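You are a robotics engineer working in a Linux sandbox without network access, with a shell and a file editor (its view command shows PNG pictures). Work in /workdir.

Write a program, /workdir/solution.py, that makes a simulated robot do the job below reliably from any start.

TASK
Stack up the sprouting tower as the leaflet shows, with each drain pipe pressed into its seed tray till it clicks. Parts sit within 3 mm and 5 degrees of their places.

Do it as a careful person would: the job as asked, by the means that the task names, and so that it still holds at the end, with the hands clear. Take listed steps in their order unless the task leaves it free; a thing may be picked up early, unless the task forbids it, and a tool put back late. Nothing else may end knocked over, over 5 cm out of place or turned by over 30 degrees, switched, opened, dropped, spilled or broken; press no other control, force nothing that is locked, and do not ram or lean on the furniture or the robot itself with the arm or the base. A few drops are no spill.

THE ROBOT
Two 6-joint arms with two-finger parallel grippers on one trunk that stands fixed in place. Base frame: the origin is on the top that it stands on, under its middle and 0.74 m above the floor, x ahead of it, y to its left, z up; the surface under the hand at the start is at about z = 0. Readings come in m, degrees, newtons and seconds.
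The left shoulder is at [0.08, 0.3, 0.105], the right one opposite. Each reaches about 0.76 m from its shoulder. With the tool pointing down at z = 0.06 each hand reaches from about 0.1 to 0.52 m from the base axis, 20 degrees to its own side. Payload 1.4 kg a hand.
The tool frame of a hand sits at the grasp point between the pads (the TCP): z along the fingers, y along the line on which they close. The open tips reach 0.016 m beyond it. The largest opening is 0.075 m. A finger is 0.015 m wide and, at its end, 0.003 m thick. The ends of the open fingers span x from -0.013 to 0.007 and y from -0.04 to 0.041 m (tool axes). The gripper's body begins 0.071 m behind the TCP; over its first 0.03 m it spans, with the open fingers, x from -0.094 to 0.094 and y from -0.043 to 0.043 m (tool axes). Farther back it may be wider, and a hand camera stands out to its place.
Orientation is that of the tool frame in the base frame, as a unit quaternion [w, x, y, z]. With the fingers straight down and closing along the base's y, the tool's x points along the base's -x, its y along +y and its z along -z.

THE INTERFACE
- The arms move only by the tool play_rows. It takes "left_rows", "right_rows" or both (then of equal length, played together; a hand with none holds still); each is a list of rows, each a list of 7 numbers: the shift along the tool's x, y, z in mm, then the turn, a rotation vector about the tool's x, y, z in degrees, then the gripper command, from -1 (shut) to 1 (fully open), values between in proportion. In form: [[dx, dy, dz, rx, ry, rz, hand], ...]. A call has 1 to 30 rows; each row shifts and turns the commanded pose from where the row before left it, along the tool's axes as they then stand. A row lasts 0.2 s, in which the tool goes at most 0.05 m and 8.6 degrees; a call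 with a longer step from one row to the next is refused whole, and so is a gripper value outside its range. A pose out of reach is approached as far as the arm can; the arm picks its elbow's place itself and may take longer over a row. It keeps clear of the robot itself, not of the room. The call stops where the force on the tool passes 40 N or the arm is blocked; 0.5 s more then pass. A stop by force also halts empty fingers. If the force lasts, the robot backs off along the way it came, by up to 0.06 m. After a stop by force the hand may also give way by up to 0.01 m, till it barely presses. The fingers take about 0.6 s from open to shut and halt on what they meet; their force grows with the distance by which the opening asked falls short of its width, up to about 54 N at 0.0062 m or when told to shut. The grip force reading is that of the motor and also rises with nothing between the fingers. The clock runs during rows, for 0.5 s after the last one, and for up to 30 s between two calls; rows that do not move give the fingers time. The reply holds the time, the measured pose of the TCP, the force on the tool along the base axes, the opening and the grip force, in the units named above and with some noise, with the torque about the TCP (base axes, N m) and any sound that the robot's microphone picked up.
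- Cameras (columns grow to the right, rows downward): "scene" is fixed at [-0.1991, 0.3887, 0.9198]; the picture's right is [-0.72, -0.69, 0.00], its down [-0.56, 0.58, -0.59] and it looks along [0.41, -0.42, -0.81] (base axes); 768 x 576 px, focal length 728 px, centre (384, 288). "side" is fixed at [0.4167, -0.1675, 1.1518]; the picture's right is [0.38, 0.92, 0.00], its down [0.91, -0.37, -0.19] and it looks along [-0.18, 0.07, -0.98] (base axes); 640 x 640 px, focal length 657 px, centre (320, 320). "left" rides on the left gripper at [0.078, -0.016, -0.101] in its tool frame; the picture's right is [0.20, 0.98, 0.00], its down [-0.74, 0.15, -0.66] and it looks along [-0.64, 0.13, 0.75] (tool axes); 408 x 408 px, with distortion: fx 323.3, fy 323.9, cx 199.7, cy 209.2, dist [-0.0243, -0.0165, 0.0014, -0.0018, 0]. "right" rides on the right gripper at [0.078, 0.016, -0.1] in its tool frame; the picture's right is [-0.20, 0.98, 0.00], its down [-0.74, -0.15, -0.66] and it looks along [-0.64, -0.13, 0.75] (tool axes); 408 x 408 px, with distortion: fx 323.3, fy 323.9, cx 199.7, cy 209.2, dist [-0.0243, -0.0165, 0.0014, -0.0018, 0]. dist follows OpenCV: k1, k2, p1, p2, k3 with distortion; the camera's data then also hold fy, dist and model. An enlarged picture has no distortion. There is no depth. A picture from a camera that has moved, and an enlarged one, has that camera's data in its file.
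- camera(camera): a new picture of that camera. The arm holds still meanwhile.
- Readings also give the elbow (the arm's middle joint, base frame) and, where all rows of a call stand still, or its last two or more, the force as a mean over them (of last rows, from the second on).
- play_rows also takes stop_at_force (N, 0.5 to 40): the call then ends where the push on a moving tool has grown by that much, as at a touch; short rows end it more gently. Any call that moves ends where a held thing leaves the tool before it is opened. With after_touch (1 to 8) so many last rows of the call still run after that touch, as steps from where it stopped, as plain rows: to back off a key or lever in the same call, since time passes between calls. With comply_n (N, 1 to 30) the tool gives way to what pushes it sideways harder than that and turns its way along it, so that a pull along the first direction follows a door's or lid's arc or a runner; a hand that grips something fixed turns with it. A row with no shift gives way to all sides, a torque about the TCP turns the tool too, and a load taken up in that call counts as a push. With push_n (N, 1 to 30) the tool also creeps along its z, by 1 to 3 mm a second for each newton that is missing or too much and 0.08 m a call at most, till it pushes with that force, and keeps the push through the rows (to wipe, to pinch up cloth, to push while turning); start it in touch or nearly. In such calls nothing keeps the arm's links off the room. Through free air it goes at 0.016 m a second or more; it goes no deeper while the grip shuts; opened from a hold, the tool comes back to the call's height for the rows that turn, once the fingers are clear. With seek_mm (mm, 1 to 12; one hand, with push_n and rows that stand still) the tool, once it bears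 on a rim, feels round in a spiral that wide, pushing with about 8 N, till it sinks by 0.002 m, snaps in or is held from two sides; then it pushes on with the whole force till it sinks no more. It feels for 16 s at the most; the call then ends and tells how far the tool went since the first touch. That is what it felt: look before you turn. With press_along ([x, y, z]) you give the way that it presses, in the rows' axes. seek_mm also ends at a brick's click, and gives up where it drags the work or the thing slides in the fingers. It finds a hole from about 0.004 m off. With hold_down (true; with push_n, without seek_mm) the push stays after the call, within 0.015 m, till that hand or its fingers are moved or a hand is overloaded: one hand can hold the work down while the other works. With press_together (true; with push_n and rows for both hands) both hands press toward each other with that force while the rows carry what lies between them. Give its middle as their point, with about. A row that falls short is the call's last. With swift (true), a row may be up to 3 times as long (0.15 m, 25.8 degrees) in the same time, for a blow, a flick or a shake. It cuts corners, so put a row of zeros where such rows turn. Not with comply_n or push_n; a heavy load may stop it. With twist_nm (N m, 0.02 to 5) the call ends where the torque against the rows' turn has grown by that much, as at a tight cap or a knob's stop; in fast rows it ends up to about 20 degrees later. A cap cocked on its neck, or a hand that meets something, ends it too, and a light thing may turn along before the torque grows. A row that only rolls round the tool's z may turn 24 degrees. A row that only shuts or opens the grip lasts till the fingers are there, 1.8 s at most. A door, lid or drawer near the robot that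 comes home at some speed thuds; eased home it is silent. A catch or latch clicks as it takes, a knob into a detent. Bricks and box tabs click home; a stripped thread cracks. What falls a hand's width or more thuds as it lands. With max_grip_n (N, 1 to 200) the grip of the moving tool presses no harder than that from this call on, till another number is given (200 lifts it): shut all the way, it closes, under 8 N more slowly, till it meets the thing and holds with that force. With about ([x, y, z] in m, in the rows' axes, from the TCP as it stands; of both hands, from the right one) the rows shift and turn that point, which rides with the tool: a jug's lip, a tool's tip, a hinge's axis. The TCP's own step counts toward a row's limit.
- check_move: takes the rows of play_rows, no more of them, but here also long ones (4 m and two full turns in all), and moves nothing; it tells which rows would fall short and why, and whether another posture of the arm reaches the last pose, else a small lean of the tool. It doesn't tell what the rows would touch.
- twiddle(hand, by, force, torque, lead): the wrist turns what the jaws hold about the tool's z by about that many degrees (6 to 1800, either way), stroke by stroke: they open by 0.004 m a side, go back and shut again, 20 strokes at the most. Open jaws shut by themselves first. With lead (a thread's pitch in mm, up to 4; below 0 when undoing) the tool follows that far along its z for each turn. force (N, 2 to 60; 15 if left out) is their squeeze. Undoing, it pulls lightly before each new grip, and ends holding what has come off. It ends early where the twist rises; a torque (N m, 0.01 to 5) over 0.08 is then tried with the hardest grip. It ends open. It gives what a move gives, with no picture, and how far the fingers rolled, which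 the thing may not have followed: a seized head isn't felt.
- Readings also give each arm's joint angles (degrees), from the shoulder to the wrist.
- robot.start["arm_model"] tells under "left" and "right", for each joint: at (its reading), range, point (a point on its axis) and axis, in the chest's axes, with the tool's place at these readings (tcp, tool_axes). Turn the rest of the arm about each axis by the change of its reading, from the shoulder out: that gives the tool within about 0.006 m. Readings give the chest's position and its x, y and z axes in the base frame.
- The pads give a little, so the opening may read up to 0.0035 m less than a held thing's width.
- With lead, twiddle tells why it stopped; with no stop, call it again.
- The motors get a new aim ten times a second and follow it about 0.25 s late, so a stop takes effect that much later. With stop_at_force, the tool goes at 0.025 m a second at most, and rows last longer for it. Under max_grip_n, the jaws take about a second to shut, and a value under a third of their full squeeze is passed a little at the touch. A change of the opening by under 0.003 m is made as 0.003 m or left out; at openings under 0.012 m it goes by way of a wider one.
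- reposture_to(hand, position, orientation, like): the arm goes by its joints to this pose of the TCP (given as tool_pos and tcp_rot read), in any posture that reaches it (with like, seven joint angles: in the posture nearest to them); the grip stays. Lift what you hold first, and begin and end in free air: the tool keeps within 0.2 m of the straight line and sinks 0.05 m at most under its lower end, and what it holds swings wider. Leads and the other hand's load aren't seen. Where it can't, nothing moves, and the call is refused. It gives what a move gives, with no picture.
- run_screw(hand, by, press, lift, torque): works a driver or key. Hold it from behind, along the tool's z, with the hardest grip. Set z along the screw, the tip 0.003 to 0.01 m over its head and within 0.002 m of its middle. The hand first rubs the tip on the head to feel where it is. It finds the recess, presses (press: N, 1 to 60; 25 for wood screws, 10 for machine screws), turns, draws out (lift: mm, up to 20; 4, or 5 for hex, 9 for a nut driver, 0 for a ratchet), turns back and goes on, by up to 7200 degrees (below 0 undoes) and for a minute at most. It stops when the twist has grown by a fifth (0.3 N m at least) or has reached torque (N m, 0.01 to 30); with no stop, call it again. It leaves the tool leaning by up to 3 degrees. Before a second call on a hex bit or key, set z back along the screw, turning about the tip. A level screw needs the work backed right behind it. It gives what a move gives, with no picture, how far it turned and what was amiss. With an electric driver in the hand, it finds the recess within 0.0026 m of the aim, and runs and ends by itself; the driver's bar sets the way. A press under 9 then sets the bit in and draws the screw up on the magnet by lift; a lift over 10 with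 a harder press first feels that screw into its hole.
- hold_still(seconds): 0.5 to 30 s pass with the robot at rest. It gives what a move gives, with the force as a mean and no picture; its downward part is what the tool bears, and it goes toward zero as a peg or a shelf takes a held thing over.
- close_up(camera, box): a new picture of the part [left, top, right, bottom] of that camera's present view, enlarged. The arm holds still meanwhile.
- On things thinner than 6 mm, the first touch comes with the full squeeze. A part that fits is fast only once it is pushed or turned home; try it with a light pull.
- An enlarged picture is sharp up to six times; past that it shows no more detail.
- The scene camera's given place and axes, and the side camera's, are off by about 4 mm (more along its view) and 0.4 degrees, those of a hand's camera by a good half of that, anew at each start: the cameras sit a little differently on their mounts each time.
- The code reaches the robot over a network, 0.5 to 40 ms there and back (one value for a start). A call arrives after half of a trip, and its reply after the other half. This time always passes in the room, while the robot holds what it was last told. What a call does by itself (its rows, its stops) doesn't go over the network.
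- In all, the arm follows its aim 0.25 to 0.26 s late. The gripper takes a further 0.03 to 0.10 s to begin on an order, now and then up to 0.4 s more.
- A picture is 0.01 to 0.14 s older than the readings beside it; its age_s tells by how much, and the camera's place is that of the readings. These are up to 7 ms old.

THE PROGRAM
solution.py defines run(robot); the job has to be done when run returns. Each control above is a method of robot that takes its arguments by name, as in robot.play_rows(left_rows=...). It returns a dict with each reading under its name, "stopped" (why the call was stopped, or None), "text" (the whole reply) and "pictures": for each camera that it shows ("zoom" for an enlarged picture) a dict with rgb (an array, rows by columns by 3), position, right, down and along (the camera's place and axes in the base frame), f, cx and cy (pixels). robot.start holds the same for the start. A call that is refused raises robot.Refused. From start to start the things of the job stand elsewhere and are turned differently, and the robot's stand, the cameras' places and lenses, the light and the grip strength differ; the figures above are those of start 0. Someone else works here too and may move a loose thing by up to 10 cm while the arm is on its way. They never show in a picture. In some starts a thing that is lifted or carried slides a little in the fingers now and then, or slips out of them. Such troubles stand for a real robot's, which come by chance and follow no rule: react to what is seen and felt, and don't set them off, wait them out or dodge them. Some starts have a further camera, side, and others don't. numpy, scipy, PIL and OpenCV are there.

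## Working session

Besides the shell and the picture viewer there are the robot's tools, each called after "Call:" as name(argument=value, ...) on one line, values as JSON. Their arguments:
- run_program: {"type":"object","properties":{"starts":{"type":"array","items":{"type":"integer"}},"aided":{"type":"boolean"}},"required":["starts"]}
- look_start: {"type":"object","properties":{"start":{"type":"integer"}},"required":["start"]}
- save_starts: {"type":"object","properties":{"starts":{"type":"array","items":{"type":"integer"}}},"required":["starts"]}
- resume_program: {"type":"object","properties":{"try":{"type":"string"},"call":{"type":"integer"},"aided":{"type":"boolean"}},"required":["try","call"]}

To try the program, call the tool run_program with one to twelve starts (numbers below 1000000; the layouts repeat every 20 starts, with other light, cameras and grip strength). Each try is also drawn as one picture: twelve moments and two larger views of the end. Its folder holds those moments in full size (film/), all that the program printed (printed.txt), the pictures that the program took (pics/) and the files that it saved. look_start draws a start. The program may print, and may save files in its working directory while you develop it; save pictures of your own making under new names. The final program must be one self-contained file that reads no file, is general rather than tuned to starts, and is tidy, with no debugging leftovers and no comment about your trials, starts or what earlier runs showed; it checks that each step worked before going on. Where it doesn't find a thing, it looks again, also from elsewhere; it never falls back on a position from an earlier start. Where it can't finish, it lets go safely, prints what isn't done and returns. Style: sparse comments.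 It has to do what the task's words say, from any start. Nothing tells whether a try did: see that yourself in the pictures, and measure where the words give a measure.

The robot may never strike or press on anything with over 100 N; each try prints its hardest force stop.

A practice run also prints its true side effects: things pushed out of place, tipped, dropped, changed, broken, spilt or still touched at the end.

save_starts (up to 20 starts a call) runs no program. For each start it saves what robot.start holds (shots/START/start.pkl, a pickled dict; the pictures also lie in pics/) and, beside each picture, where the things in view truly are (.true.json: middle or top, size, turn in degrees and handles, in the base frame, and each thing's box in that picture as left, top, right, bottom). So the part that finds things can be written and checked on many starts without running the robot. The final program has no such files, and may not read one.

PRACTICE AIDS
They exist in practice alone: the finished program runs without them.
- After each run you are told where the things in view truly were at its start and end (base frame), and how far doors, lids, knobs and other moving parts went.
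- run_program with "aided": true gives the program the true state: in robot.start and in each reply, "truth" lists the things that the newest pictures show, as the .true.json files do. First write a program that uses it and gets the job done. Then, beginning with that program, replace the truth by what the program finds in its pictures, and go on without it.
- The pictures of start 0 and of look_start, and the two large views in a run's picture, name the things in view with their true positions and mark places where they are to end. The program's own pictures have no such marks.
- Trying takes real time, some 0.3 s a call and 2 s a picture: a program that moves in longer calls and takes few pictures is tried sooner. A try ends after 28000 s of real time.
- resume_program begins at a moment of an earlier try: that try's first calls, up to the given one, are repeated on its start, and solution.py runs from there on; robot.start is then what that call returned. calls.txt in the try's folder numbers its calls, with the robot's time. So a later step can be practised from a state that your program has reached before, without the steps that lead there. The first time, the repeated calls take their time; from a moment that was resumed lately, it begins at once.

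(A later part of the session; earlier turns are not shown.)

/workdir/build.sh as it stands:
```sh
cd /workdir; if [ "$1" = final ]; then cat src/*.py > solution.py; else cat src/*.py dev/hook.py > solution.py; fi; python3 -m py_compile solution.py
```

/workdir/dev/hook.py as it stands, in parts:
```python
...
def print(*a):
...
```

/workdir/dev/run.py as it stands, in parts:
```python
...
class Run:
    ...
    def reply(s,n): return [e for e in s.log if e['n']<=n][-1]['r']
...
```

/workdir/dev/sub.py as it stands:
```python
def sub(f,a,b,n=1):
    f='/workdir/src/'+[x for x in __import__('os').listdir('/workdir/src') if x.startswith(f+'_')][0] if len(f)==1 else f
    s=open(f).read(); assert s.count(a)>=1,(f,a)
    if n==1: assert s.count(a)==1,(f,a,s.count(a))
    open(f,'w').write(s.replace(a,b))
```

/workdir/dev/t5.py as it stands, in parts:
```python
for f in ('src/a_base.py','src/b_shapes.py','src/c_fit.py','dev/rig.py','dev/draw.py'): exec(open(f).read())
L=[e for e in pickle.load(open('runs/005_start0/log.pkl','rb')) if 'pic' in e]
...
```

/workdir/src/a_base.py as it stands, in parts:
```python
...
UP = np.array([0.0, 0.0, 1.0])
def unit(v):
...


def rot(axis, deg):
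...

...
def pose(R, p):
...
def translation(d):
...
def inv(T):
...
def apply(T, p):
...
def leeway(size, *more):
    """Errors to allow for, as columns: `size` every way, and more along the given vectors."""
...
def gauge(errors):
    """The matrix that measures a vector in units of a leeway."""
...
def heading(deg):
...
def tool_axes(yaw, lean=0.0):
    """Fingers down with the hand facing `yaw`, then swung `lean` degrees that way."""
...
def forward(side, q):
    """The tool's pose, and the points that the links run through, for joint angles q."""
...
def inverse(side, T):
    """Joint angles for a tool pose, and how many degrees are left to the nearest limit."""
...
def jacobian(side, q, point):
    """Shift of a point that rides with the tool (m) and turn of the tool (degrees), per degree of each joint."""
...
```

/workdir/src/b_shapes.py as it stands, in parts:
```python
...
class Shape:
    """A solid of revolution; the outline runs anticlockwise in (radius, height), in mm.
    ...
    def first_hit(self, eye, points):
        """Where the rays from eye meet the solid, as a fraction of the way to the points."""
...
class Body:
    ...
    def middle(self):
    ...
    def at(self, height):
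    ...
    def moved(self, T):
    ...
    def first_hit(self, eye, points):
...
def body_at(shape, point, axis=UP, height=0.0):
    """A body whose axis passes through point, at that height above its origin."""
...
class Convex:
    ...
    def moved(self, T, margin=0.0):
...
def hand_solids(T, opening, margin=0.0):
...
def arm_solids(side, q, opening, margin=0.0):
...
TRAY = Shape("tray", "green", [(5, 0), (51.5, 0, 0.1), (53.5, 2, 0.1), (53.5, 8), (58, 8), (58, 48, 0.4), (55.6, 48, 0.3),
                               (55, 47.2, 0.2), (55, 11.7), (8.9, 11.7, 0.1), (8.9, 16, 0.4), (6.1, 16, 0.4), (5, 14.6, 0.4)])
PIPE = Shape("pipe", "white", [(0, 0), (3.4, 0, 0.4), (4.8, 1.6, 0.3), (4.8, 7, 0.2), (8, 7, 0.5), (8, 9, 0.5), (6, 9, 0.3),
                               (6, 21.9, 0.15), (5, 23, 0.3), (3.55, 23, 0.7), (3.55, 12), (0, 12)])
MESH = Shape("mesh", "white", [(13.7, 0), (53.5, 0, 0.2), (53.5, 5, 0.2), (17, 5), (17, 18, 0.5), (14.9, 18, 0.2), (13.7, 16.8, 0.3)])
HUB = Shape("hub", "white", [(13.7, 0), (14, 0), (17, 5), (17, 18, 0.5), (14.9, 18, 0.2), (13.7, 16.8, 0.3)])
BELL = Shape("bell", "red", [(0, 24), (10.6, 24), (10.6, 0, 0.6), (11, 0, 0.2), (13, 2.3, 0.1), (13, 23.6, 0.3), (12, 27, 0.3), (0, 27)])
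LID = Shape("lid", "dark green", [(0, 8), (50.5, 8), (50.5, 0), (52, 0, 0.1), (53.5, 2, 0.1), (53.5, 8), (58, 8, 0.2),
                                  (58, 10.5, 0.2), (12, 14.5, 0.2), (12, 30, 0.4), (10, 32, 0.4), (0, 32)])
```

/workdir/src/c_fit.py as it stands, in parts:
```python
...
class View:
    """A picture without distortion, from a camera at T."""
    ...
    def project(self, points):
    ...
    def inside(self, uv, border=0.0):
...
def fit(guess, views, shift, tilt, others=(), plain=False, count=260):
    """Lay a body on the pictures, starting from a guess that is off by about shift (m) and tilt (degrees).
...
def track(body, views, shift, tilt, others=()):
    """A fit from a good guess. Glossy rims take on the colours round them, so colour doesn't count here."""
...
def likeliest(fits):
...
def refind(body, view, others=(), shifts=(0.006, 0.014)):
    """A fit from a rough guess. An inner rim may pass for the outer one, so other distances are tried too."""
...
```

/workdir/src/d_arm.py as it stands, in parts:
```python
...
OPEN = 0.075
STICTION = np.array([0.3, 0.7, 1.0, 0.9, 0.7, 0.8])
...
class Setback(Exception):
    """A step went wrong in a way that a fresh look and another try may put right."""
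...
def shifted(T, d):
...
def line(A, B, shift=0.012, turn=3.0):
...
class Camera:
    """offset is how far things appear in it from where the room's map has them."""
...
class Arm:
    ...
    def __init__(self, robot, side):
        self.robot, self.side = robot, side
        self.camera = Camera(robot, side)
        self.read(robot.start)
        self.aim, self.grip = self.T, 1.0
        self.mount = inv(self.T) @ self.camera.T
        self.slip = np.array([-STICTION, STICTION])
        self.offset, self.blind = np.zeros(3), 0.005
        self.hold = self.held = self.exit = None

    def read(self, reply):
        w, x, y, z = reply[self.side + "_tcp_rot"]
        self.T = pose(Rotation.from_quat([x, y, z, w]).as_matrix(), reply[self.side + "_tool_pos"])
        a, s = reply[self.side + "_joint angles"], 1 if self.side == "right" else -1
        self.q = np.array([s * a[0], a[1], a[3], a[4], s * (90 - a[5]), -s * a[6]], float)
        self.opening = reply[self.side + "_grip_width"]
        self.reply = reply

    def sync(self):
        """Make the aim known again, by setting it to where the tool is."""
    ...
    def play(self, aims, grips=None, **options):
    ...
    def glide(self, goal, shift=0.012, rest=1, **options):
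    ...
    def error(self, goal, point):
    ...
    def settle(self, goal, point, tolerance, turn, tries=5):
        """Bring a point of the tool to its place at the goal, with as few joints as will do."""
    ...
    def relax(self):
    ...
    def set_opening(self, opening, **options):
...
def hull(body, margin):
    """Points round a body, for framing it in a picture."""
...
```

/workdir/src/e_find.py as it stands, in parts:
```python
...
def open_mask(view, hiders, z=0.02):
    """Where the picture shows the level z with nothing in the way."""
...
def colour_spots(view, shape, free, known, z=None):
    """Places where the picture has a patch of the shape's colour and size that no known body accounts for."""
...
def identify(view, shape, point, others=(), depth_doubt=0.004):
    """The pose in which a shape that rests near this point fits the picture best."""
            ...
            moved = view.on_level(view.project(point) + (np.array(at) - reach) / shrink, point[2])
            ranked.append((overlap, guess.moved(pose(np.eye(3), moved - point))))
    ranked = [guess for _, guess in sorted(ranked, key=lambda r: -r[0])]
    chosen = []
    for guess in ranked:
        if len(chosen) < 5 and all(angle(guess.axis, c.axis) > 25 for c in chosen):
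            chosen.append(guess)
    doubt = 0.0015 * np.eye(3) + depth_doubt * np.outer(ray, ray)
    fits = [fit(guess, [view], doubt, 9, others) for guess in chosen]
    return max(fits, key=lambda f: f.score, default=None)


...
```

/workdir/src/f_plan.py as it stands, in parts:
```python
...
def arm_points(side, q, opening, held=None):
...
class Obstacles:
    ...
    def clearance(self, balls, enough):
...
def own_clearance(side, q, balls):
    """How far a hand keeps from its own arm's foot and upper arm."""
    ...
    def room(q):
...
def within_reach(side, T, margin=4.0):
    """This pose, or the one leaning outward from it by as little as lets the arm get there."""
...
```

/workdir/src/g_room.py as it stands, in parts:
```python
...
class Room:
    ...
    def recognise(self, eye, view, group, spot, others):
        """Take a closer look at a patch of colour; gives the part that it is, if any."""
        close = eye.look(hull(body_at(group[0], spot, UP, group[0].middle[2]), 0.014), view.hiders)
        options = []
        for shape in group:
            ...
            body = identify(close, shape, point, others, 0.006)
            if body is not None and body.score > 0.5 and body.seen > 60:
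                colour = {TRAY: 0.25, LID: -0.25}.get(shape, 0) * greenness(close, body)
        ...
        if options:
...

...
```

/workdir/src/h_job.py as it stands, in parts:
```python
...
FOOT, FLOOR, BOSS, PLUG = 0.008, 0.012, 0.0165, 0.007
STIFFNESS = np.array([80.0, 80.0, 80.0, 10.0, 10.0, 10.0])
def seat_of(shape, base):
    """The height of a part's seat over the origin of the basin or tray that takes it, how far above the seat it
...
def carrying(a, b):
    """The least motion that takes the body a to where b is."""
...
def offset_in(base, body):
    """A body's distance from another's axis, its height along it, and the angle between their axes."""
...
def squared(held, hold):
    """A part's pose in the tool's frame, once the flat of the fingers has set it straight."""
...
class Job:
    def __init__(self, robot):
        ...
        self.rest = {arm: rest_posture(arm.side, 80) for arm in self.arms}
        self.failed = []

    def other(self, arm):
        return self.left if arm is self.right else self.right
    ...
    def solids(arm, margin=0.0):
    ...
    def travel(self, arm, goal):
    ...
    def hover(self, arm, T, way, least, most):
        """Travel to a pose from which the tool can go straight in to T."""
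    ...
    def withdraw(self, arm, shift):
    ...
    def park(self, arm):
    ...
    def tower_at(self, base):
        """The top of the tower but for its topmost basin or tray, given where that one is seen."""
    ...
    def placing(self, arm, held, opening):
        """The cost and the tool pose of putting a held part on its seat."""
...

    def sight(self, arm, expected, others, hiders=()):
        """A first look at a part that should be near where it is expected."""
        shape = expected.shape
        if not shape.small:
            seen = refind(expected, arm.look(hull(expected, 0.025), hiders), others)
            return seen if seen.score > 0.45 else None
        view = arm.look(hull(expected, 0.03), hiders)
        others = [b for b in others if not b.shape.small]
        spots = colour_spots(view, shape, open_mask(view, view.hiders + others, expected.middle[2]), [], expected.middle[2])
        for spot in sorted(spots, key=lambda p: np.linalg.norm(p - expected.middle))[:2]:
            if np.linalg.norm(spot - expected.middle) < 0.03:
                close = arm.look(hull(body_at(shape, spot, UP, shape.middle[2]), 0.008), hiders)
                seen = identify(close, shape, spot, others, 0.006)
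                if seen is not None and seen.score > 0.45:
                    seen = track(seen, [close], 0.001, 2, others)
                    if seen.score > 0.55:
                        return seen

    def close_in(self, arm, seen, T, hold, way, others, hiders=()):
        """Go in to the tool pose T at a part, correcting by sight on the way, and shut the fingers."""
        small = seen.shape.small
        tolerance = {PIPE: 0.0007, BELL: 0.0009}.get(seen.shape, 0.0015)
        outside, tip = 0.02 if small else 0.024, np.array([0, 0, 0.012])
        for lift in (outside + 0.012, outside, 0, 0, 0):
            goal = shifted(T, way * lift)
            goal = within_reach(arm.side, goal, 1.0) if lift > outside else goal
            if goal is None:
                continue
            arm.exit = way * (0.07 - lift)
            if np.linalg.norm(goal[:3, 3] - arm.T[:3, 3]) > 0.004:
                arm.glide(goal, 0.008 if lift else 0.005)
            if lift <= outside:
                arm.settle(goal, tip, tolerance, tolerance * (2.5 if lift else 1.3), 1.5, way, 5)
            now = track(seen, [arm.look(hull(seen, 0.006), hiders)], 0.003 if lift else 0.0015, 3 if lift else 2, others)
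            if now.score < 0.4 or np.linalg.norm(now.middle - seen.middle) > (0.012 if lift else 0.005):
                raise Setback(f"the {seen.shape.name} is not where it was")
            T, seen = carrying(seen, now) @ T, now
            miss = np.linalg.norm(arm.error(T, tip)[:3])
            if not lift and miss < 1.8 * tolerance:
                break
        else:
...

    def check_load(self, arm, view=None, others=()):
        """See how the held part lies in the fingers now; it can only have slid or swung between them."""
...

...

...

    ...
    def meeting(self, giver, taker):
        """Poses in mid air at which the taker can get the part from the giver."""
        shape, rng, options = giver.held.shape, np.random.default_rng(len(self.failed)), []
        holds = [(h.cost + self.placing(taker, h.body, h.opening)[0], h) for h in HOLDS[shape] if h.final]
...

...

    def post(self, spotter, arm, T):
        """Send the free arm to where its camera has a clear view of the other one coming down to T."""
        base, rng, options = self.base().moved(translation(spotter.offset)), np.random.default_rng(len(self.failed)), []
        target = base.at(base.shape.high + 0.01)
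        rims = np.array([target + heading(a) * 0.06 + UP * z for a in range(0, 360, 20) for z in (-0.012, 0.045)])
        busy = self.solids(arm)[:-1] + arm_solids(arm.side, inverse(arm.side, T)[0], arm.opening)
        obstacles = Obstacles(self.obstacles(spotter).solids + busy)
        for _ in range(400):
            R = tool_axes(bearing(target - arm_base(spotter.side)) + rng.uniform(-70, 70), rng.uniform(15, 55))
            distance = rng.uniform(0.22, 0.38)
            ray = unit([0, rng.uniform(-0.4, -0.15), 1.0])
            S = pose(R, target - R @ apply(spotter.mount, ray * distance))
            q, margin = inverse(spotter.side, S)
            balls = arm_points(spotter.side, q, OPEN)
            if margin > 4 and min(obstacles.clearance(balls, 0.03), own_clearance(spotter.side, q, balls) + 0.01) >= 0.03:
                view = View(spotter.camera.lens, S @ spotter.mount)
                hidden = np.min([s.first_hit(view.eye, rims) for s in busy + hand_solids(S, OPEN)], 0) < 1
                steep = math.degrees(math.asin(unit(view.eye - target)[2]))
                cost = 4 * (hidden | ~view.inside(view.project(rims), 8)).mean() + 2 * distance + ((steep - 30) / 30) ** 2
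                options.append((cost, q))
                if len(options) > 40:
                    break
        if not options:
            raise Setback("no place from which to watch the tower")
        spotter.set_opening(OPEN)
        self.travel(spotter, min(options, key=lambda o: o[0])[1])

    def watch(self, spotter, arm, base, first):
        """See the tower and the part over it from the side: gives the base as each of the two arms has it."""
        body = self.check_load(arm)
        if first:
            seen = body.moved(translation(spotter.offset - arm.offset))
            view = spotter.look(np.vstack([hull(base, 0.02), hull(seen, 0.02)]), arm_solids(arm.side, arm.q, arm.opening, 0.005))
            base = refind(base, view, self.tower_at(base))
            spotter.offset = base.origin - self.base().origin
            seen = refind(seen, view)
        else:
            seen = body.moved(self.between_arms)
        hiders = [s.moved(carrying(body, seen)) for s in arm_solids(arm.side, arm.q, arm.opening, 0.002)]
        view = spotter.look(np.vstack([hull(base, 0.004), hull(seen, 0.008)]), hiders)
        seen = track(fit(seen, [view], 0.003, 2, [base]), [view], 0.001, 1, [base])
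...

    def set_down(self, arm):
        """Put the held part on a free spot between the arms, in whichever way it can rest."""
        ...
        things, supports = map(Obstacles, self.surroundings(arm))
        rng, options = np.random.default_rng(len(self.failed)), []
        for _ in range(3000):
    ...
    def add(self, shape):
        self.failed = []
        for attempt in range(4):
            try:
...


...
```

View /tmp/m.png

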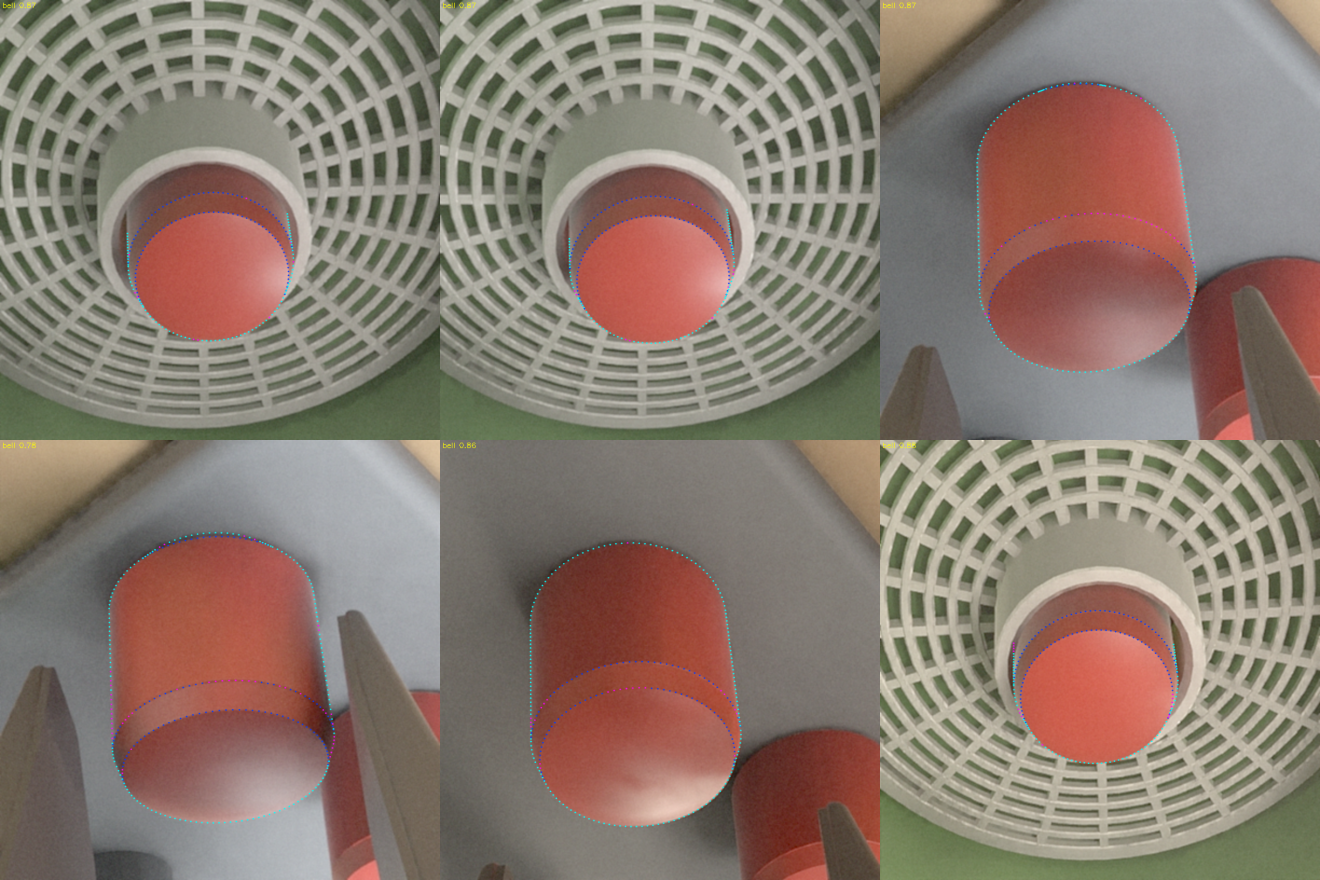

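```bash
cd /workdir && python3 - <<'EOF'
exec(open('dev/sub.py').read())
import re
s=open('src/b_shapes.py').read()
s=re.sub(r'BELL = Shape\(.*?\]\)\n','BELL = Shape("bell", "red", [(0, 24), (10.6, 24), (10.6, 0, 0.3), (10.8, 0), (12.95, 3, 0.3), (12.95, 23.9, 0.3), (11.9, 27, 0.3),\n                             (0, 27)])\n',s,flags=re.S)
open('src/b_shapes.py','w').write(s)
def swap(f,start,end,new):
    f='/workdir/src/'+f; s=open(f).read(); i=s.index(start); j=s.index(end,i); open(f,'w').write(s[:i]+new+s[j:])
sub('e','''    fits = [fit(guess, [view], doubt, 9, others) for guess in chosen]
    return max(fits, key=lambda f: f.score, default=None)''','''    fits = [fit(guess, [view], doubt, 9, others) for guess in chosen] + [fit(g, [view], 0.005, 3, others) for g in guesses[:2]]
    return max(fits, key=lambda f: f.score * min(1, f.seen / 80))''')
sub('g','if body is not None and body.score > 0.5 and','if body.score > 0.5 and')
sub('d','''        self.reply = reply
''','''        self.reply = reply
        self.clicked |= any(sound in str(reply.get("heard")) for sound in ("snap", "click"))
''')
sub('d','''        self.camera = Camera(robot, side)
''','''        self.camera, self.clicked = Camera(robot, side), False
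''')
swap('h_job.py','    def sight(self','    def check_load','''    def sight(self, arm, expected, others, hiders=()):
        """A first look at a part that should be near where it is expected."""
        shape = expected.shape
        if not shape.small:
            seen = refind(expected, arm.look(hull(expected, 0.025), hiders), others)
            return seen if seen.score > 0.45 and seen.support > 15 else None
        view = arm.look(hull(expected, 0.03), hiders)
        others = [b for b in others if not b.shape.small]
        spots = colour_spots(view, shape, open_mask(view, view.hiders + others, expected.middle[2]), [], expected.middle[2])
        spots.sort(key=lambda p: np.linalg.norm(p - expected.middle))
        for spot, reach in [(p, 0.014) for p in spots[:1]] + [(expected.middle, 1)] + [(p, 0.03) for p in spots[:2]]:
            if np.linalg.norm(spot - expected.middle) < reach:
                close = arm.look(hull(body_at(shape, spot, UP, shape.middle[2]), 0.011), hiders)
                alike = fit(expected.moved(translation(spot - expected.middle)), [close], 0.005, 6, others)
                seen = max((track(b, [close], 0.001, 2, others) for b in (alike, identify(close, shape, spot, others, 0.006))),
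                           key=lambda b: b.score)
                if seen.score > 0.58 and seen.seen > 80:
                    return seen

    def close_in(self, arm, seen, T, hold, way, others, hiders=()):
        """Go in to the tool pose T at a part, correcting by sight on the way, and shut the fingers."""
        small = seen.shape.small
        size = {PIPE: 0.0007, BELL: 0.001}.get(seen.shape, 0.0015)
        outside, tip = 0.02 if small else 0.024, np.array([0, 0, 0.012])
        for lift in (outside + 0.012, outside, 0, 0, 0):
            goal = shifted(T, way * lift)
            goal = within_reach(arm.side, goal, 1.0) if lift > outside else goal
            if goal is None:
                continue
            arm.exit = way * (0.07 - lift)
            tolerance = leeway(size, way * size * (2.5 if lift else 0.8), T[:3, 1] * (0.0007 if lift else 0.002))
            if np.linalg.norm(goal[:3, 3] - arm.T[:3, 3]) > 0.004:
                arm.glide(goal, 0.008 if lift else 0.005)
            if lift <= outside:
                arm.settle(goal, tip, tolerance, 1.8)
            now = track(seen, [arm.look(hull(seen, 0.006), hiders)], 0.003 if lift else 0.0015, 3 if lift else 2, others)
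            if now.score < 0.4 or np.linalg.norm(now.middle - seen.middle) > (0.012 if lift else 0.005):
                raise Setback(f"the {seen.shape.name} is not where it was")
            T, seen = carrying(seen, now) @ T, now
            miss = np.linalg.norm(gauge(tolerance) @ arm.error(T, tip)[:3])
            if not lift and miss < 1.6:
                break
        else:
            if miss > 3:
                raise Setback(f"the fingers did not get round the {seen.shape.name}")
        before = arm.T
        arm.set_opening(0)
        if not max(hold.width - 0.0042, 0.001) < arm.opening < hold.width + (0.003 if small else 0.004):
            arm.set_opening(hold.opening)
            raise Setback(f"the fingers missed the {seen.shape.name}")
        arm.hold, arm.held = hold, squared(seen.moved(inv(before)), hold)

''')
swap('h_job.py','    def post(self','    def set_down','''    def post(self, spotter, arm, T):
        """Send the free arm to where its camera has a clear view of the other one coming down to T."""
        base, options = self.base().moved(translation(spotter.offset)), []
        target = base.at(base.shape.high + 0.01)
        rims = np.array([target + heading(a) * 0.06 + UP * z for a in range(0, 360, 20) for z in (-0.012, 0.045)])
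        busy = self.solids(arm)[:-1] + arm_solids(arm.side, inverse(arm.side, T)[0], arm.opening)
        obstacles = Obstacles(self.obstacles(spotter).solids + busy)
        sight = apply(spotter.mount, unit([0, -0.27, 1.0])) - spotter.mount[:3, 3]
        for yaw, rise, roll, distance in self.rng.uniform([0, 14, -60, 0.21], [360, 46, 60, 0.38], (5000, 4)):
            R = tool_axes(yaw, 65 - rise)
            R = rot(R @ sight, roll) @ R
            S = pose(R, target - R @ (spotter.mount[:3, 3] + sight * distance))
            q, margin = inverse(spotter.side, S)
            if margin > 6 and abs(q[4]) < 70:
                balls = arm_points(spotter.side, q, OPEN)
                if own_clearance(spotter.side, q, balls) > 0.02 and obstacles.clearance(balls, 0.03) >= 0.03:
                    view = View(spotter.camera.lens, S @ spotter.mount)
                    hidden = np.min([s.first_hit(view.eye, rims) for s in busy + hand_solids(S, OPEN)], 0) < 1
                    hidden |= ~view.inside(view.project(rims), 8)
                    options.append((4 * hidden.mean() + 3 * distance + ((rise - 30) / 22) ** 2 + (q[4] / 150) ** 2, q))
                    if len(options) > 50:
                        break
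        if not options:
            raise Setback("no place from which to watch the tower")
        spotter.set_opening(OPEN)
        self.travel(spotter, min(options, key=lambda o: o[0])[1])

    def watch(self, spotter, arm, base, first):
        """See the tower and the part over it from the side: gives the base as each of the two arms has it."""
        body = self.check_load(arm)
        if first:
            seen = body.moved(translation(spotter.offset - arm.offset))
            view = spotter.look(np.vstack([hull(base, 0.02), hull(seen, 0.02)]), arm_solids(arm.side, arm.q, arm.opening, 0.005))
            base = refind(base, view, self.tower_at)
            spotter.offset = base.origin - self.base().origin
            seen = refind(seen, view)
        else:
            seen = body.moved(self.between_arms)
        hiders = [s.moved(carrying(body, seen)) for s in arm_solids(arm.side, arm.q, arm.opening, 0.002)]
        view = spotter.look(np.vstack([hull(base, 0.004), hull(seen, 0.008)]), hiders)
        seen = track(fit(seen, [view], 0.003, 2, [base]), [view], 0.001, 1, [base])
        shift, tilt = (0.001, 0.5) if first else (leeway(0.0002, view.T[:3, :2] * 0.001), 0.15)
        base = track(base, [view], shift, tilt, lambda b: [seen] + self.tower_at(b))
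        if base.score < 0.45 or seen.score < 0.45:
            raise Setback("the tower is not where it was")
        self.between_arms = carrying(body, seen)
        return base, base.moved(inv(self.between_arms))

    def sight_seat(self, arm, base, first):
        """See the held part and the tray that takes it; gives that tray and the body to centre on."""
        shape, body = arm.held.shape, arm.held.moved(arm.T)
        views = [arm.look()]
        if shape.small:
            views.append(arm.look(np.vstack([hull(body, 0.006), hull(body_at(HUB, base.at(FLOOR), base.axis), 0.004)])))
        body = self.check_load(arm, views[-1], [] if first else [base] + self.tower_at(base))

        def others(b):
            return [body] + self.tower_at(b)

        base = refind(base, views[0], others) if first else track(base, views[:1], 0.002, 1.5, others)
        base = track(base, views, 0.0012, 1, others)
        if base.score < 0.45 or base.support < 10:
            raise Setback("the tower is not where it was")
        if shape is BELL:
            hub = body_at(HUB, base.at(FLOOR), base.axis)
            hub = track(hub, views[1:], leeway(0.0004, base.T[:3, :2] * 0.0012), 0.3, [base, body] + self.tower_at(base)[:1])
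            if hub.score > 0.45:
                return base, body_at(TRAY, hub.at(HUB.high), base.axis, FLOOR + HUB.high)
        return base, base

    def place(self, arm):
        shape, hold, spotter = arm.held.shape, arm.hold, self.other(arm)
        self.park(spotter)
        T = self.placing(arm, arm.held, hold.opening)[1]
        base = self.base().moved(translation(arm.offset))
        height, entry, release = seat_of(shape, base)
        clear = base.shape.high - height - release
        self.hover(arm, T, base.axis, clear + 0.025, clear + 0.05)
        watched, stacked = self.base().moved(translation(spotter.offset)), shape in (TRAY, LID)

        def look(first=False):
            nonlocal base, watched, target
            if stacked:
                watched, base = self.watch(spotter, arm, watched, first)
                target = base
            else:
                base, target = self.sight_seat(arm, base, first)
            aside, above, lean = offset_in(target, arm.held.moved(arm.T))
            print(f"   look {aside * 1e3:.1f} {(above - height) * 1e3:.1f} {lean:.1f}")
            return aside, above - height, lean

        def over_seat(start, gap):
            return carrying(arm.held.moved(start), body_at(shape, target.at(height + gap), target.axis)) @ start

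        if stacked:
            self.post(spotter, arm, T)
        target = base
        look(True)
        arm.offset = base.origin - self.base().origin
        size = {PIPE: 0.0006, BELL: 0.0006, MESH: 0.0008}.get(shape, 0.001)
        arm.exit = base.axis * (clear + 0.03 - entry * (not stacked))
        for n, gap in enumerate((0.012, 0.004, 0.004, 0.004, 0.004, 0.004)):
            T = over_seat(T, entry + gap)
            if n < 2:
                arm.glide(T if n else within_reach(arm.side, T, 1.0), 0.008)
            if n:
                arm.settle(T, arm.held.origin, leeway(size, target.axis * 0.0017), 1.3)
            aside, above, lean = look()
            if n and aside < 1.5 * size and lean < 2.2:
                break
        arm.exit = base.axis * (clear + 0.035 + 0.015 * stacked)
        arm.clicked = False
        for _ in range(3):
            arm.glide(over_seat(arm.T, release - 0.001), 0.003, 2)
            aside, above, lean = look()
            if above - release < 0.0035 and aside < 0.005:
                break
        else:
            raise Setback(f"the {shape.name} did not go down to its seat")
        if shape is PIPE and not self.press(arm, -base.axis) and look()[1] > 0.0007:
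            raise Setback("the pipe did not click home")
        arm.hold = arm.held = None
        arm.set_opening(hold.opening)
        self.withdraw(arm, arm.exit)
        if stacked:
            self.inspect(spotter, shape, watched, self.solids(arm, 0.008))
        else:
            self.inspect(arm, shape, base, [])

    def inspect(self, eye, shape, base, hiders):
        """Enter the part that was let go into the tower if it sits as it should, else among the loose ones."""
        height = seat_of(shape, base)[0]

        def seated(b):
            return body_at(shape, b.at(height), b.axis)

        views = [eye.look(np.vstack([hull(base, 0.006), hull(seated(base), 0.006)]), hiders)]
        for shift, tilt in [(leeway(0.0002, views[0].T[:3, :2] * 0.001), 0.15)] if hiders else [(0.004, 2), (0.001, 1)]:
            base = track(base, views, shift, tilt, lambda b: [seated(b)] + self.tower_at(b))
        if shape.small:
            views.append(eye.look(hull(seated(base), 0.01)))
        others = [base] + self.tower_at(base)
        seen = track(seated(base), views, 0.001, 2, others)
        if seen.score < 0.55:
            seen = likeliest([seen, track(track(seen, views, 0.004, 6, others), views, 0.001, 2, others)])
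        aside, above, lean = offset_in(base, seen)
        print(f"   inspect {shape.name} {seen.score:.2f} {aside * 1e3:.1f} {(above - height) * 1e3:.1f} {lean:.1f}")
        if seen.score > 0.45 and aside < 0.004 and abs(above - height) < 0.0025 and lean < (4 if shape.small else 2.8):
            self.room.tower.append(seated(self.base()))
            return
        if seen.score > 0.45:
            self.room.loose.append(seen.moved(carrying(base, self.base())))
        raise Setback(f"the {shape.name} does not sit right")

    def press(self, arm, way):
        """Push straight along the way, harder and harder, by aiming each soft joint past where it stands."""
        start, point = arm.q, apply(arm.T, arm.held.origin)
        for force in range(4, 42, 4):
            if not arm.clicked:
                torque = jacobian(arm.side, arm.q, point)[:3].T @ way * force * 180 / math.pi
                lead = np.degrees(torque / STIFFNESS) + np.where(np.abs(torque) > 0.1 * force, np.sign(torque), 0) * STICTION
                arm.play([forward(arm.side, start + lead)[0]] * 3)
                print("   press", force, np.round((apply(arm.T, arm.held.origin) - point) * 1e3, 1), arm.clicked)
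        arm.play(line(arm.aim, arm.relax(), 0.02))
        return arm.clicked

''')
sub('h','''        self.failed = []

    def other''','''        self.failed, self.rng = [], np.random.default_rng(0)

    def other''')
sub('h','shape, rng, options = giver.held.shape, np.random.default_rng(len(self.failed)), []','shape, rng, options = giver.held.shape, self.rng, []')
sub('h','rng, options = np.random.default_rng(len(self.failed)), []','rng, options = self.rng, []')
sub('h','range(4, 42, 4)','range(4, 37, 4)')
sub('h','for attempt in range(4):','for attempt in range(6):')
EOF
sh build.sh final; cat dev/t12.py; cat dev/t14.py
```

```text
exec(open('dev/load.py').read())
import json,glob,sys
NAMES={'seed tray':TRAY,'seed mesh':MESH,'siphon bell':BELL,'sprouter lid':LID,'drain pipe':PIPE,'sprouter basin':BASIN}
def truth(k):
    th={}
    for f in glob.glob(f'shots/{k%20}/pics/*.true.json'):
        for t in json.load(open(f))['things']: th[(t['name'],tuple(t['centre']))]=t
    return list(th.values())
if __name__=='__main__':
  ims=[]
  for k in S7:
    L=[e for e in logof(f'007_start{k}') if e['call']=='close_up' and e['tag'][0] in ('scene','side')]
    hid=arm_solids('left',L[0]['tag'][1],0.075,0.008)+arm_solids('right',L[0]['tag'][2],0.075,0.008)
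    V=[View(e['r']['pictures']['zoom'],camera_pose(e['r']['pictures']['zoom']),hid) for e in L]
    for v in (V[0],V[-1]):
        t=time.time();free=open_mask(v,hid)
        T,q=find_plate(v,LEAFLET_FACE,'white',free,np.array([0.35,-0.35]),np.array([0.65,0.1]))
        B,qb=find_plate(v,BOARD_FACE,'dark',free,np.array([0.2,-0.08]),np.array([0.48,0.28]))
        C,qc=find_plate(v,BOARD_FACE,'dark',free,np.array([0.2,-0.56]),np.array([0.48,-0.2]))
        print(k,*[f'{X[:2,3]} {bearing(X[:3,0]):.0f} q{qq:.2f} |' for X,qq in ((T,q),(B,qb),(C,qc))],[(t['centre'][:2],t['yaw']) for t in truth(k) if 'board' in t['name']],round(time.time()-t,1))
exec(open('dev/t12.py').read().split("if __name__")[0])
R={TRAY:[],LID:[]}
for k in range(20):
    st=pickle.load(open(f'shots/{k}/start.pkl','rb'))
    for c,p in st['pictures'].items():
        v=View(p,camera_pose(p))
        for t in json.load(open(f'shots/{k}/pics/000_{c}.true.json'))['things']:
            sh=NAMES.get(t['name'])
            if sh in R and 'box' in t:
                b=np.array(t['box']); px=v.rgb[b[1]:b[3],b[0]:b[2]].reshape(-1,3); px=px[colour_match(px,'green')>0.9]
                if len(px)>500:
                    r,g,bb=px.T; R[sh].append([np.percentile((r-bb)/g,5),np.median((r-bb)/g),np.percentile((r-bb)/g,95),np.median(r/g),np.median(bb/g)])
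for sh in R:
    a=np.array(R[sh]); print(sh.name,len(a)); print(np.percentile(a,[0,5,50,95,100],axis=0))
```

```bash
cd /workdir && sh build.sh
```

```text
(no output)
```

Call:
run_program(starts=[20,21,26,27,22,23])

```text
start 20: the program ran to its end; ended at 506 s after 445 calls; force stops 0; side effects: sprout bell0 is still touched; picture: runs/011_start20/film.png
truly, at the start (base frame, m): sprouter basin middle [0.261, -0.133, 0.023], turned -29.0 degrees; seed tray middle [0.245, 0.259, 0.031], turned 52.0 degrees; seed mesh middle [0.387, -0.303, 0.017], turned -90.0 degrees; siphon bell middle [0.191, 0.123, 0.022], turned -147.0 degrees; seed tray middle [0.452, 0.25, 0.029], turned 93.0 degrees; seed mesh middle [0.382, -0.492, 0.017], turned -115.0 degrees; siphon bell middle [0.214, 0.073, 0.022], turned -138.0 degrees; seed tray middle [0.387, 0.043, 0.032], turned -90.0 degrees; seed mesh middle [0.172, -0.484, 0.016], turned -130.0 degrees; siphon bell middle [0.434, 0.133, 0.022], turned 91.0 degrees; sprouter lid middle [0.243, -0.303, 0.024], turned -90.0 degrees; drain pipe middle [0.21, 0.029, 0.015], turned -40.0 degrees; drain pipe middle [0.356, 0.153, 0.015], turned -44.0 degrees; drain pipe middle [0.306, 0.014, 0.015], turned -38.0 degrees; sprouting tower mesh board middle [0.315, -0.375, 0.004], turned -90.0 degrees; sprouting tower tray board middle [0.315, 0.115, 0.009], turned -90.0 degrees
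truly, at the end (base frame, m): sprouter basin middle [0.241, -0.15, 0.023], turned -28.0 degrees; seed tray middle [0.245, 0.259, 0.031], turned 52.0 degrees; seed mesh middle [0.24, -0.151, 0.059], turned -47.0 degrees; siphon bell middle [0.132, -0.503, 0.182], turned -2.0 degrees; seed tray middle [0.239, -0.152, 0.102], turned 23.0 degrees; seed mesh middle [0.382, -0.492, 0.017], turned -115.0 degrees; siphon bell middle [0.24, -0.151, 0.064], turned -164.0 degrees; seed tray middle [0.24, -0.151, 0.062], turned -89.0 degrees; seed mesh middle [0.239, -0.153, 0.099], turned -21.0 degrees; siphon bell middle [0.434, 0.133, 0.022], turned 91.0 degrees; sprouter lid middle [0.243, -0.303, 0.024], turned -90.0 degrees; drain pipe middle [0.24, -0.151, 0.059], turned 168.0 degrees; drain pipe middle [0.239, -0.152, 0.099], turned 44.0 degrees; drain pipe middle [0.306, 0.015, 0.016], turned -38.0 degrees; label feeder middle [0.276, 0.54, 0.038], turned -90.0 degrees; pepper relish jar middle [0.047, 0.535, 0.022], turned -99.0 degrees
[417] the bell can't be seen in the fingers; trying again
[423] the bell can't be seen in the fingers; trying again
[428] the bell can't be seen in the fingers; trying again
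[433] the bell can't be seen in the fingers; trying again
[438] the bell can't be seen in the fingers; trying again
[443] the bell can't be seen in the fingers; trying again
[443] Not done: the bell
cpu 42

start 21: the program ran to its end; ended at 962 s after 841 calls; force stops 1, the hardest at 40 N; side effects: none; picture: runs/011_start21/film.png
truly, at the start (base frame, m): sprouter basin middle [0.286, -0.124, 0.023], turned -90.0 degrees; seed tray middle [0.248, 0.21, 0.031], turned -18.0 degrees; seed mesh middle [0.411, -0.3, 0.017], turned -90.0 degrees; siphon bell middle [0.281, 0.089, 0.022], turned -176.0 degrees; seed tray middle [0.496, 0.255, 0.029], turned -10.0 degrees; seed mesh middle [0.39, -0.453, 0.017], turned -174.0 degrees; siphon bell middle [0.202, 0.085, 0.013], turned 79.0 degrees; seed tray middle [0.437, 0.043, 0.032], turned -90.0 degrees; seed mesh middle [0.224, -0.516, 0.016], turned 57.0 degrees; siphon bell middle [0.272, -0.009, 0.022], turned 148.0 degrees; sprouter lid middle [0.223, -0.294, 0.024], turned -54.0 degrees; drain pipe middle [0.35, 0.031, 0.015], turned 156.0 degrees; drain pipe middle [0.287, 0.052, 0.015], turned 149.0 degrees; drain pipe middle [0.32, -0.001, 0.022], turned -90.0 degrees; sprouting tower mesh board middle [0.339, -0.372, 0.004], turned -90.0 degrees; sprouting tower tray board middle [0.365, 0.115, 0.009], turned -90.0 degrees
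truly, at the end (base frame, m): sprouter basin middle [0.287, -0.123, 0.023], turned -90.0 degrees; seed tray middle [0.285, -0.12, 0.142], turned -60.0 degrees; seed mesh middle [0.287, -0.123, 0.059], turned -51.0 degrees; siphon bell middle [0.285, -0.121, 0.104], turned 159.0 degrees; seed tray middle [0.285, -0.121, 0.102], turned -75.0 degrees; seed mesh middle [0.285, -0.12, 0.099], turned -118.0 degrees; siphon bell middle [0.286, -0.121, 0.144], turned 128.0 degrees; seed tray middle [0.286, -0.122, 0.062], turned -129.0 degrees; seed mesh middle [0.287, -0.12, 0.139], turned 157.0 degrees; siphon bell middle [0.286, -0.123, 0.064], turned 171.0 degrees; sprouter lid middle [0.284, -0.12, 0.174], turned 16.0 degrees; drain pipe middle [0.285, -0.12, 0.139], turned 149.0 degrees; drain pipe middle [0.285, -0.121, 0.099], turned 33.0 degrees; drain pipe middle [0.286, -0.122, 0.059], turned -69.0 degrees; pepper relish jar middle [0.097, 0.535, 0.022], turned -99.0 degrees; berry jam jar middle [0.179, 0.535, 0.022], turned -81.0 degrees
[64] no place from which to watch the tower; trying again
[67] no place from which to watch the tower; trying again
[142] the pipe did not go down to its seat; trying again
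[493] the right arm stopped: stopped in row 8 (right hand): the force on the tool passed its limit at 40 N (the readings are from after the stop); the commanded pose is now the measured one; trying again
[505] the tower is not where it was; trying again
[671] the bell has gone from its place; trying again
[728] no free path for the right arm; trying again
[813] the tower is not where it was; trying again
cpu 86

start 26: the program ran to its end; ended at 224 s after 220 calls; force stops 0; side effects: sprout bell2 is still touched; picture: runs/011_start26/film.png
truly, at the start (base frame, m): sprouter basin middle [0.295, -0.127, 0.023], turned -82.0 degrees; seed tray middle [0.299, 0.228, 0.032], turned -111.0 degrees; seed mesh middle [0.437, -0.303, 0.017], turned -90.0 degrees; siphon bell middle [0.239, 0.092, 0.022], turned -157.0 degrees; seed tray middle [0.496, 0.225, 0.029], turned 162.0 degrees; seed mesh middle [0.477, -0.459, 0.017], turned 145.0 degrees; siphon bell middle [0.26, 0.043, 0.022], turned -90.0 degrees; seed tray middle [0.437, 0.043, 0.032], turned -90.0 degrees; seed mesh middle [0.278, -0.513, 0.017], turned -47.0 degrees; siphon bell middle [0.26, -0.001, 0.022], turned -90.0 degrees; sprouter lid middle [0.283, -0.344, 0.024], turned -106.0 degrees; drain pipe middle [0.32, 0.087, 0.022], turned -90.0 degrees; drain pipe middle [0.32, 0.043, 0.022], turned -90.0 degrees; drain pipe middle [0.351, -0.009, 0.015], turned -32.0 degrees; sprouting tower mesh board middle [0.365, -0.375, 0.004], turned -90.0 degrees; sprouting tower tray board middle [0.365, 0.115, 0.009], turned -90.0 degrees
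truly, at the end (base frame, m): sprouter basin middle [0.333, -0.164, 0.023], turned -107.0 degrees; seed tray middle [0.299, 0.228, 0.032], turned -111.0 degrees; seed mesh middle [0.334, -0.164, 0.059], turned -99.0 degrees; siphon bell middle [0.239, 0.092, 0.022], turned -157.0 degrees; seed tray middle [0.496, 0.225, 0.029], turned 162.0 degrees; seed mesh middle [0.477, -0.459, 0.017], turned 145.0 degrees; siphon bell middle [0.26, 0.043, 0.022], turned -90.0 degrees; seed tray middle [0.334, -0.165, 0.062], turned -140.0 degrees; seed mesh middle [0.278, -0.513, 0.017], turned -47.0 degrees; siphon bell middle [0.137, -0.503, 0.189], turned -161.0 degrees; sprouter lid middle [0.283, -0.344, 0.024], turned -106.0 degrees; drain pipe middle [0.32, 0.087, 0.022], turned -90.0 degrees; drain pipe middle [0.334, -0.165, 0.059], turned -170.0 degrees; drain pipe middle [0.351, -0.009, 0.015], turned -32.0 degrees; berry jam jar middle [0.179, 0.535, 0.022], turned -81.0 degrees; sprouting tower mesh board middle [0.365, -0.375, 0.004], turned -90.0 degrees
[188] the bell can't be seen in the fingers; trying again
[197] the bell can't be seen in the fingers; trying again
[203] the bell can't be seen in the fingers; trying again
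[208] the bell can't be seen in the fingers; trying again
[213] the bell can't be seen in the fingers; trying again
[218] the bell can't be seen in the fingers; trying again
[218] Not done: the bell
cpu 26

start 27: the program ran to its end; ended at 522 s after 517 calls; force stops 0; side effects: none; picture: runs/011_start27/film.png
truly, at the start (base frame, m): sprouter basin middle [0.339, -0.11, 0.023], turned -88.0 degrees; seed tray middle [0.27, 0.186, 0.032], turned -107.0 degrees; seed mesh middle [0.423, -0.293, 0.017], turned -87.0 degrees; siphon bell middle [0.26, 0.087, 0.022], turned -90.0 degrees; seed tray middle [0.476, 0.223, 0.03], turned -64.0 degrees; seed mesh middle [0.428, -0.467, 0.017], turned -91.0 degrees; siphon bell middle [0.26, 0.043, 0.022], turned -90.0 degrees; seed tray middle [0.437, 0.043, 0.032], turned -90.0 degrees; seed mesh middle [0.238, -0.491, 0.017], turned -104.0 degrees; siphon bell middle [0.196, 0.065, 0.013], turned 82.0 degrees; sprouter lid middle [0.28, -0.3, 0.024], turned -87.0 degrees; drain pipe middle [0.32, 0.087, 0.022], turned -90.0 degrees; drain pipe middle [0.337, 0.032, 0.015], turned -62.0 degrees; drain pipe middle [0.32, -0.001, 0.022], turned -90.0 degrees; sprouting tower mesh board middle [0.355, -0.368, 0.004], turned -87.0 degrees; sprouting tower tray board middle [0.365, 0.115, 0.009], turned -90.0 degrees
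truly, at the end (base frame, m): sprouter basin middle [0.339, -0.11, 0.023], turned -88.0 degrees; seed tray middle [0.338, -0.11, 0.102], turned -148.0 degrees; seed mesh middle [0.339, -0.112, 0.099], turned -47.0 degrees; siphon bell middle [0.338, -0.111, 0.104], turned -117.0 degrees; seed tray middle [0.337, -0.111, 0.142], turned -112.0 degrees; seed mesh middle [0.428, -0.467, 0.017], turned -91.0 degrees; siphon bell middle [0.339, -0.112, 0.064], turned -119.0 degrees; seed tray middle [0.338, -0.111, 0.062], turned -70.0 degrees; seed mesh middle [0.338, -0.113, 0.059], turned -23.0 degrees; siphon bell middle [0.196, 0.065, 0.013], turned 82.0 degrees; sprouter lid middle [0.28, -0.3, 0.024], turned -87.0 degrees; drain pipe middle [0.338, -0.11, 0.099], turned -138.0 degrees; drain pipe middle [0.337, 0.032, 0.015], turned -62.0 degrees; drain pipe middle [0.338, -0.111, 0.059], turned -138.0 degrees; sprouting tower mesh board middle [0.355, -0.368, 0.004], turned -87.0 degrees
[163] the pipe did not go down to its seat; trying again
[503] no way to get at a pipe; trying again
[505] no way to get at a pipe; trying again
[507] no way to get at a pipe; trying again
[509] no way to get at a pipe; trying again
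[511] no way to get at a pipe; trying again
[513] no way to get at a pipe; trying again
[513] Not done: the pipe
cpu 47

start 22: the program ran to its end; ended at 634 s after 580 calls; force stops 0; side effects: sprout tray0 is still touched; picture: runs/011_start22/film.png
truly, at the start (base frame, m): sprouter basin middle [0.267, -0.064, 0.023], turned -176.0 degrees; seed tray middle [0.263, 0.244, 0.032], turned 30.0 degrees; seed mesh middle [0.376, -0.213, 0.017], turned -13.0 degrees; siphon bell middle [0.21, 0.137, 0.022], turned -90.0 degrees; seed tray middle [0.447, 0.256, 0.031], turned 71.0 degrees; seed mesh middle [0.376, -0.434, 0.017], turned -139.0 degrees; siphon bell middle [0.21, 0.093, 0.022], turned -90.0 degrees; seed tray middle [0.387, 0.093, 0.032], turned -90.0 degrees; seed mesh middle [0.181, -0.39, 0.017], turned 104.0 degrees; siphon bell middle [0.21, 0.049, 0.022], turned -90.0 degrees; sprouter lid middle [0.234, -0.246, 0.024], turned -91.0 degrees; drain pipe middle [0.27, 0.137, 0.022], turned -90.0 degrees; drain pipe middle [0.276, 0.072, 0.015], turned 136.0 degrees; drain pipe middle [0.256, 0.015, 0.007], turned -94.0 degrees; sprouting tower mesh board middle [0.306, -0.319, 0.004], turned -91.0 degrees; sprouting tower tray board middle [0.315, 0.165, 0.009], turned -90.0 degrees
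truly, at the end (base frame, m): sprouter basin middle [0.26, -0.073, 0.023], turned -177.0 degrees; seed tray middle [0.114, 0.694, 0.145], turned 126.0 degrees; seed mesh middle [0.258, -0.075, 0.059], turned 26.0 degrees; siphon bell middle [0.238, 0.129, 0.022], turned -93.0 degrees; seed tray middle [0.447, 0.256, 0.031], turned 71.0 degrees; seed mesh middle [0.376, -0.434, 0.017], turned -139.0 degrees; siphon bell middle [0.21, 0.093, 0.022], turned -90.0 degrees; seed tray middle [0.259, -0.075, 0.062], turned -120.0 degrees; seed mesh middle [0.181, -0.39, 0.017], turned 104.0 degrees; siphon bell middle [0.258, -0.075, 0.064], turned -102.0 degrees; sprouter lid middle [0.234, -0.246, 0.024], turned -91.0 degrees; drain pipe middle [0.259, -0.075, 0.059], turned -74.0 degrees; drain pipe middle [0.276, 0.072, 0.015], turned 136.0 degrees; drain pipe middle [0.256, 0.015, 0.007], turned -94.0 degrees; plum jam jar middle [0.129, 0.665, 0.022], turned -90.0 degrees; address label middle [0.25, 0.59, 0.075], turned -90.0 degrees
[292] the tray did not go down to its seat; trying again
[347] the tower is not where it was; trying again
[407] the tray did not go down to its seat; trying again
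[467] the tray did not go down to its seat; trying again
[521] the tower is not where it was; trying again
[575] the tower is not where it was; trying again
[575] Not done: the tray
cpu 62

start 23: the program ran to its end; ended at 507 s after 456 calls; force stops 0; side effects: none; picture: runs/011_start23/film.png
truly, at the start (base frame, m): sprouter basin middle [0.282, -0.119, 0.023], turned -101.0 degrees; seed tray middle [0.314, 0.204, 0.032], turned -178.0 degrees; seed mesh middle [0.437, -0.303, 0.017], turned -90.0 degrees; siphon bell middle [0.26, 0.087, 0.022], turned -90.0 degrees; seed tray middle [0.477, 0.237, 0.03], turned -8.0 degrees; seed mesh middle [0.454, -0.462, 0.017], turned 86.0 degrees; siphon bell middle [0.26, 0.043, 0.022], turned -90.0 degrees; seed tray middle [0.437, 0.043, 0.032], turned -90.0 degrees; seed mesh middle [0.261, -0.457, 0.017], turned 107.0 degrees; siphon bell middle [0.26, -0.001, 0.022], turned -90.0 degrees; sprouter lid middle [0.222, -0.303, 0.023], turned -163.0 degrees; drain pipe middle [0.32, 0.087, 0.022], turned -90.0 degrees; drain pipe middle [0.411, 0.139, 0.015], turned 32.0 degrees; drain pipe middle [0.355, -0.064, 0.008], turned 90.0 degrees; sprouting tower mesh board middle [0.365, -0.375, 0.004], turned -90.0 degrees; sprouting tower tray board middle [0.365, 0.115, 0.009], turned -90.0 degrees
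truly, at the end (base frame, m): sprouter basin middle [0.282, -0.119, 0.023], turned -101.0 degrees; seed tray middle [0.282, -0.121, 0.062], turned 141.0 degrees; seed mesh middle [0.282, -0.122, 0.099], turned -50.0 degrees; siphon bell middle [0.26, 0.087, 0.022], turned -90.0 degrees; seed tray middle [0.282, -0.121, 0.142], turned -70.0 degrees; seed mesh middle [0.454, -0.462, 0.017], turned 86.0 degrees; siphon bell middle [0.283, -0.121, 0.104], turned -110.0 degrees; seed tray middle [0.283, -0.12, 0.102], turned -109.0 degrees; seed mesh middle [0.283, -0.122, 0.059], turned -172.0 degrees; siphon bell middle [0.283, -0.121, 0.064], turned -109.0 degrees; sprouter lid middle [0.222, -0.303, 0.023], turned -163.0 degrees; drain pipe middle [0.282, -0.121, 0.059], turned -139.0 degrees; drain pipe middle [0.283, -0.12, 0.099], turned 173.0 degrees; drain pipe middle [0.355, -0.064, 0.008], turned 90.0 degrees; sprouting tower mesh board middle [0.365, -0.375, 0.004], turned -90.0 degrees
[442] no way to get at a pipe; trying again
[444] no way to get at a pipe; trying again
[446] no way to get at a pipe; trying again
[448] no way to get at a pipe; trying again
[450] no way to get at a pipe; trying again
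[452] no way to get at a pipe; trying again
[452] Not done: the pipe
cpu 46
```

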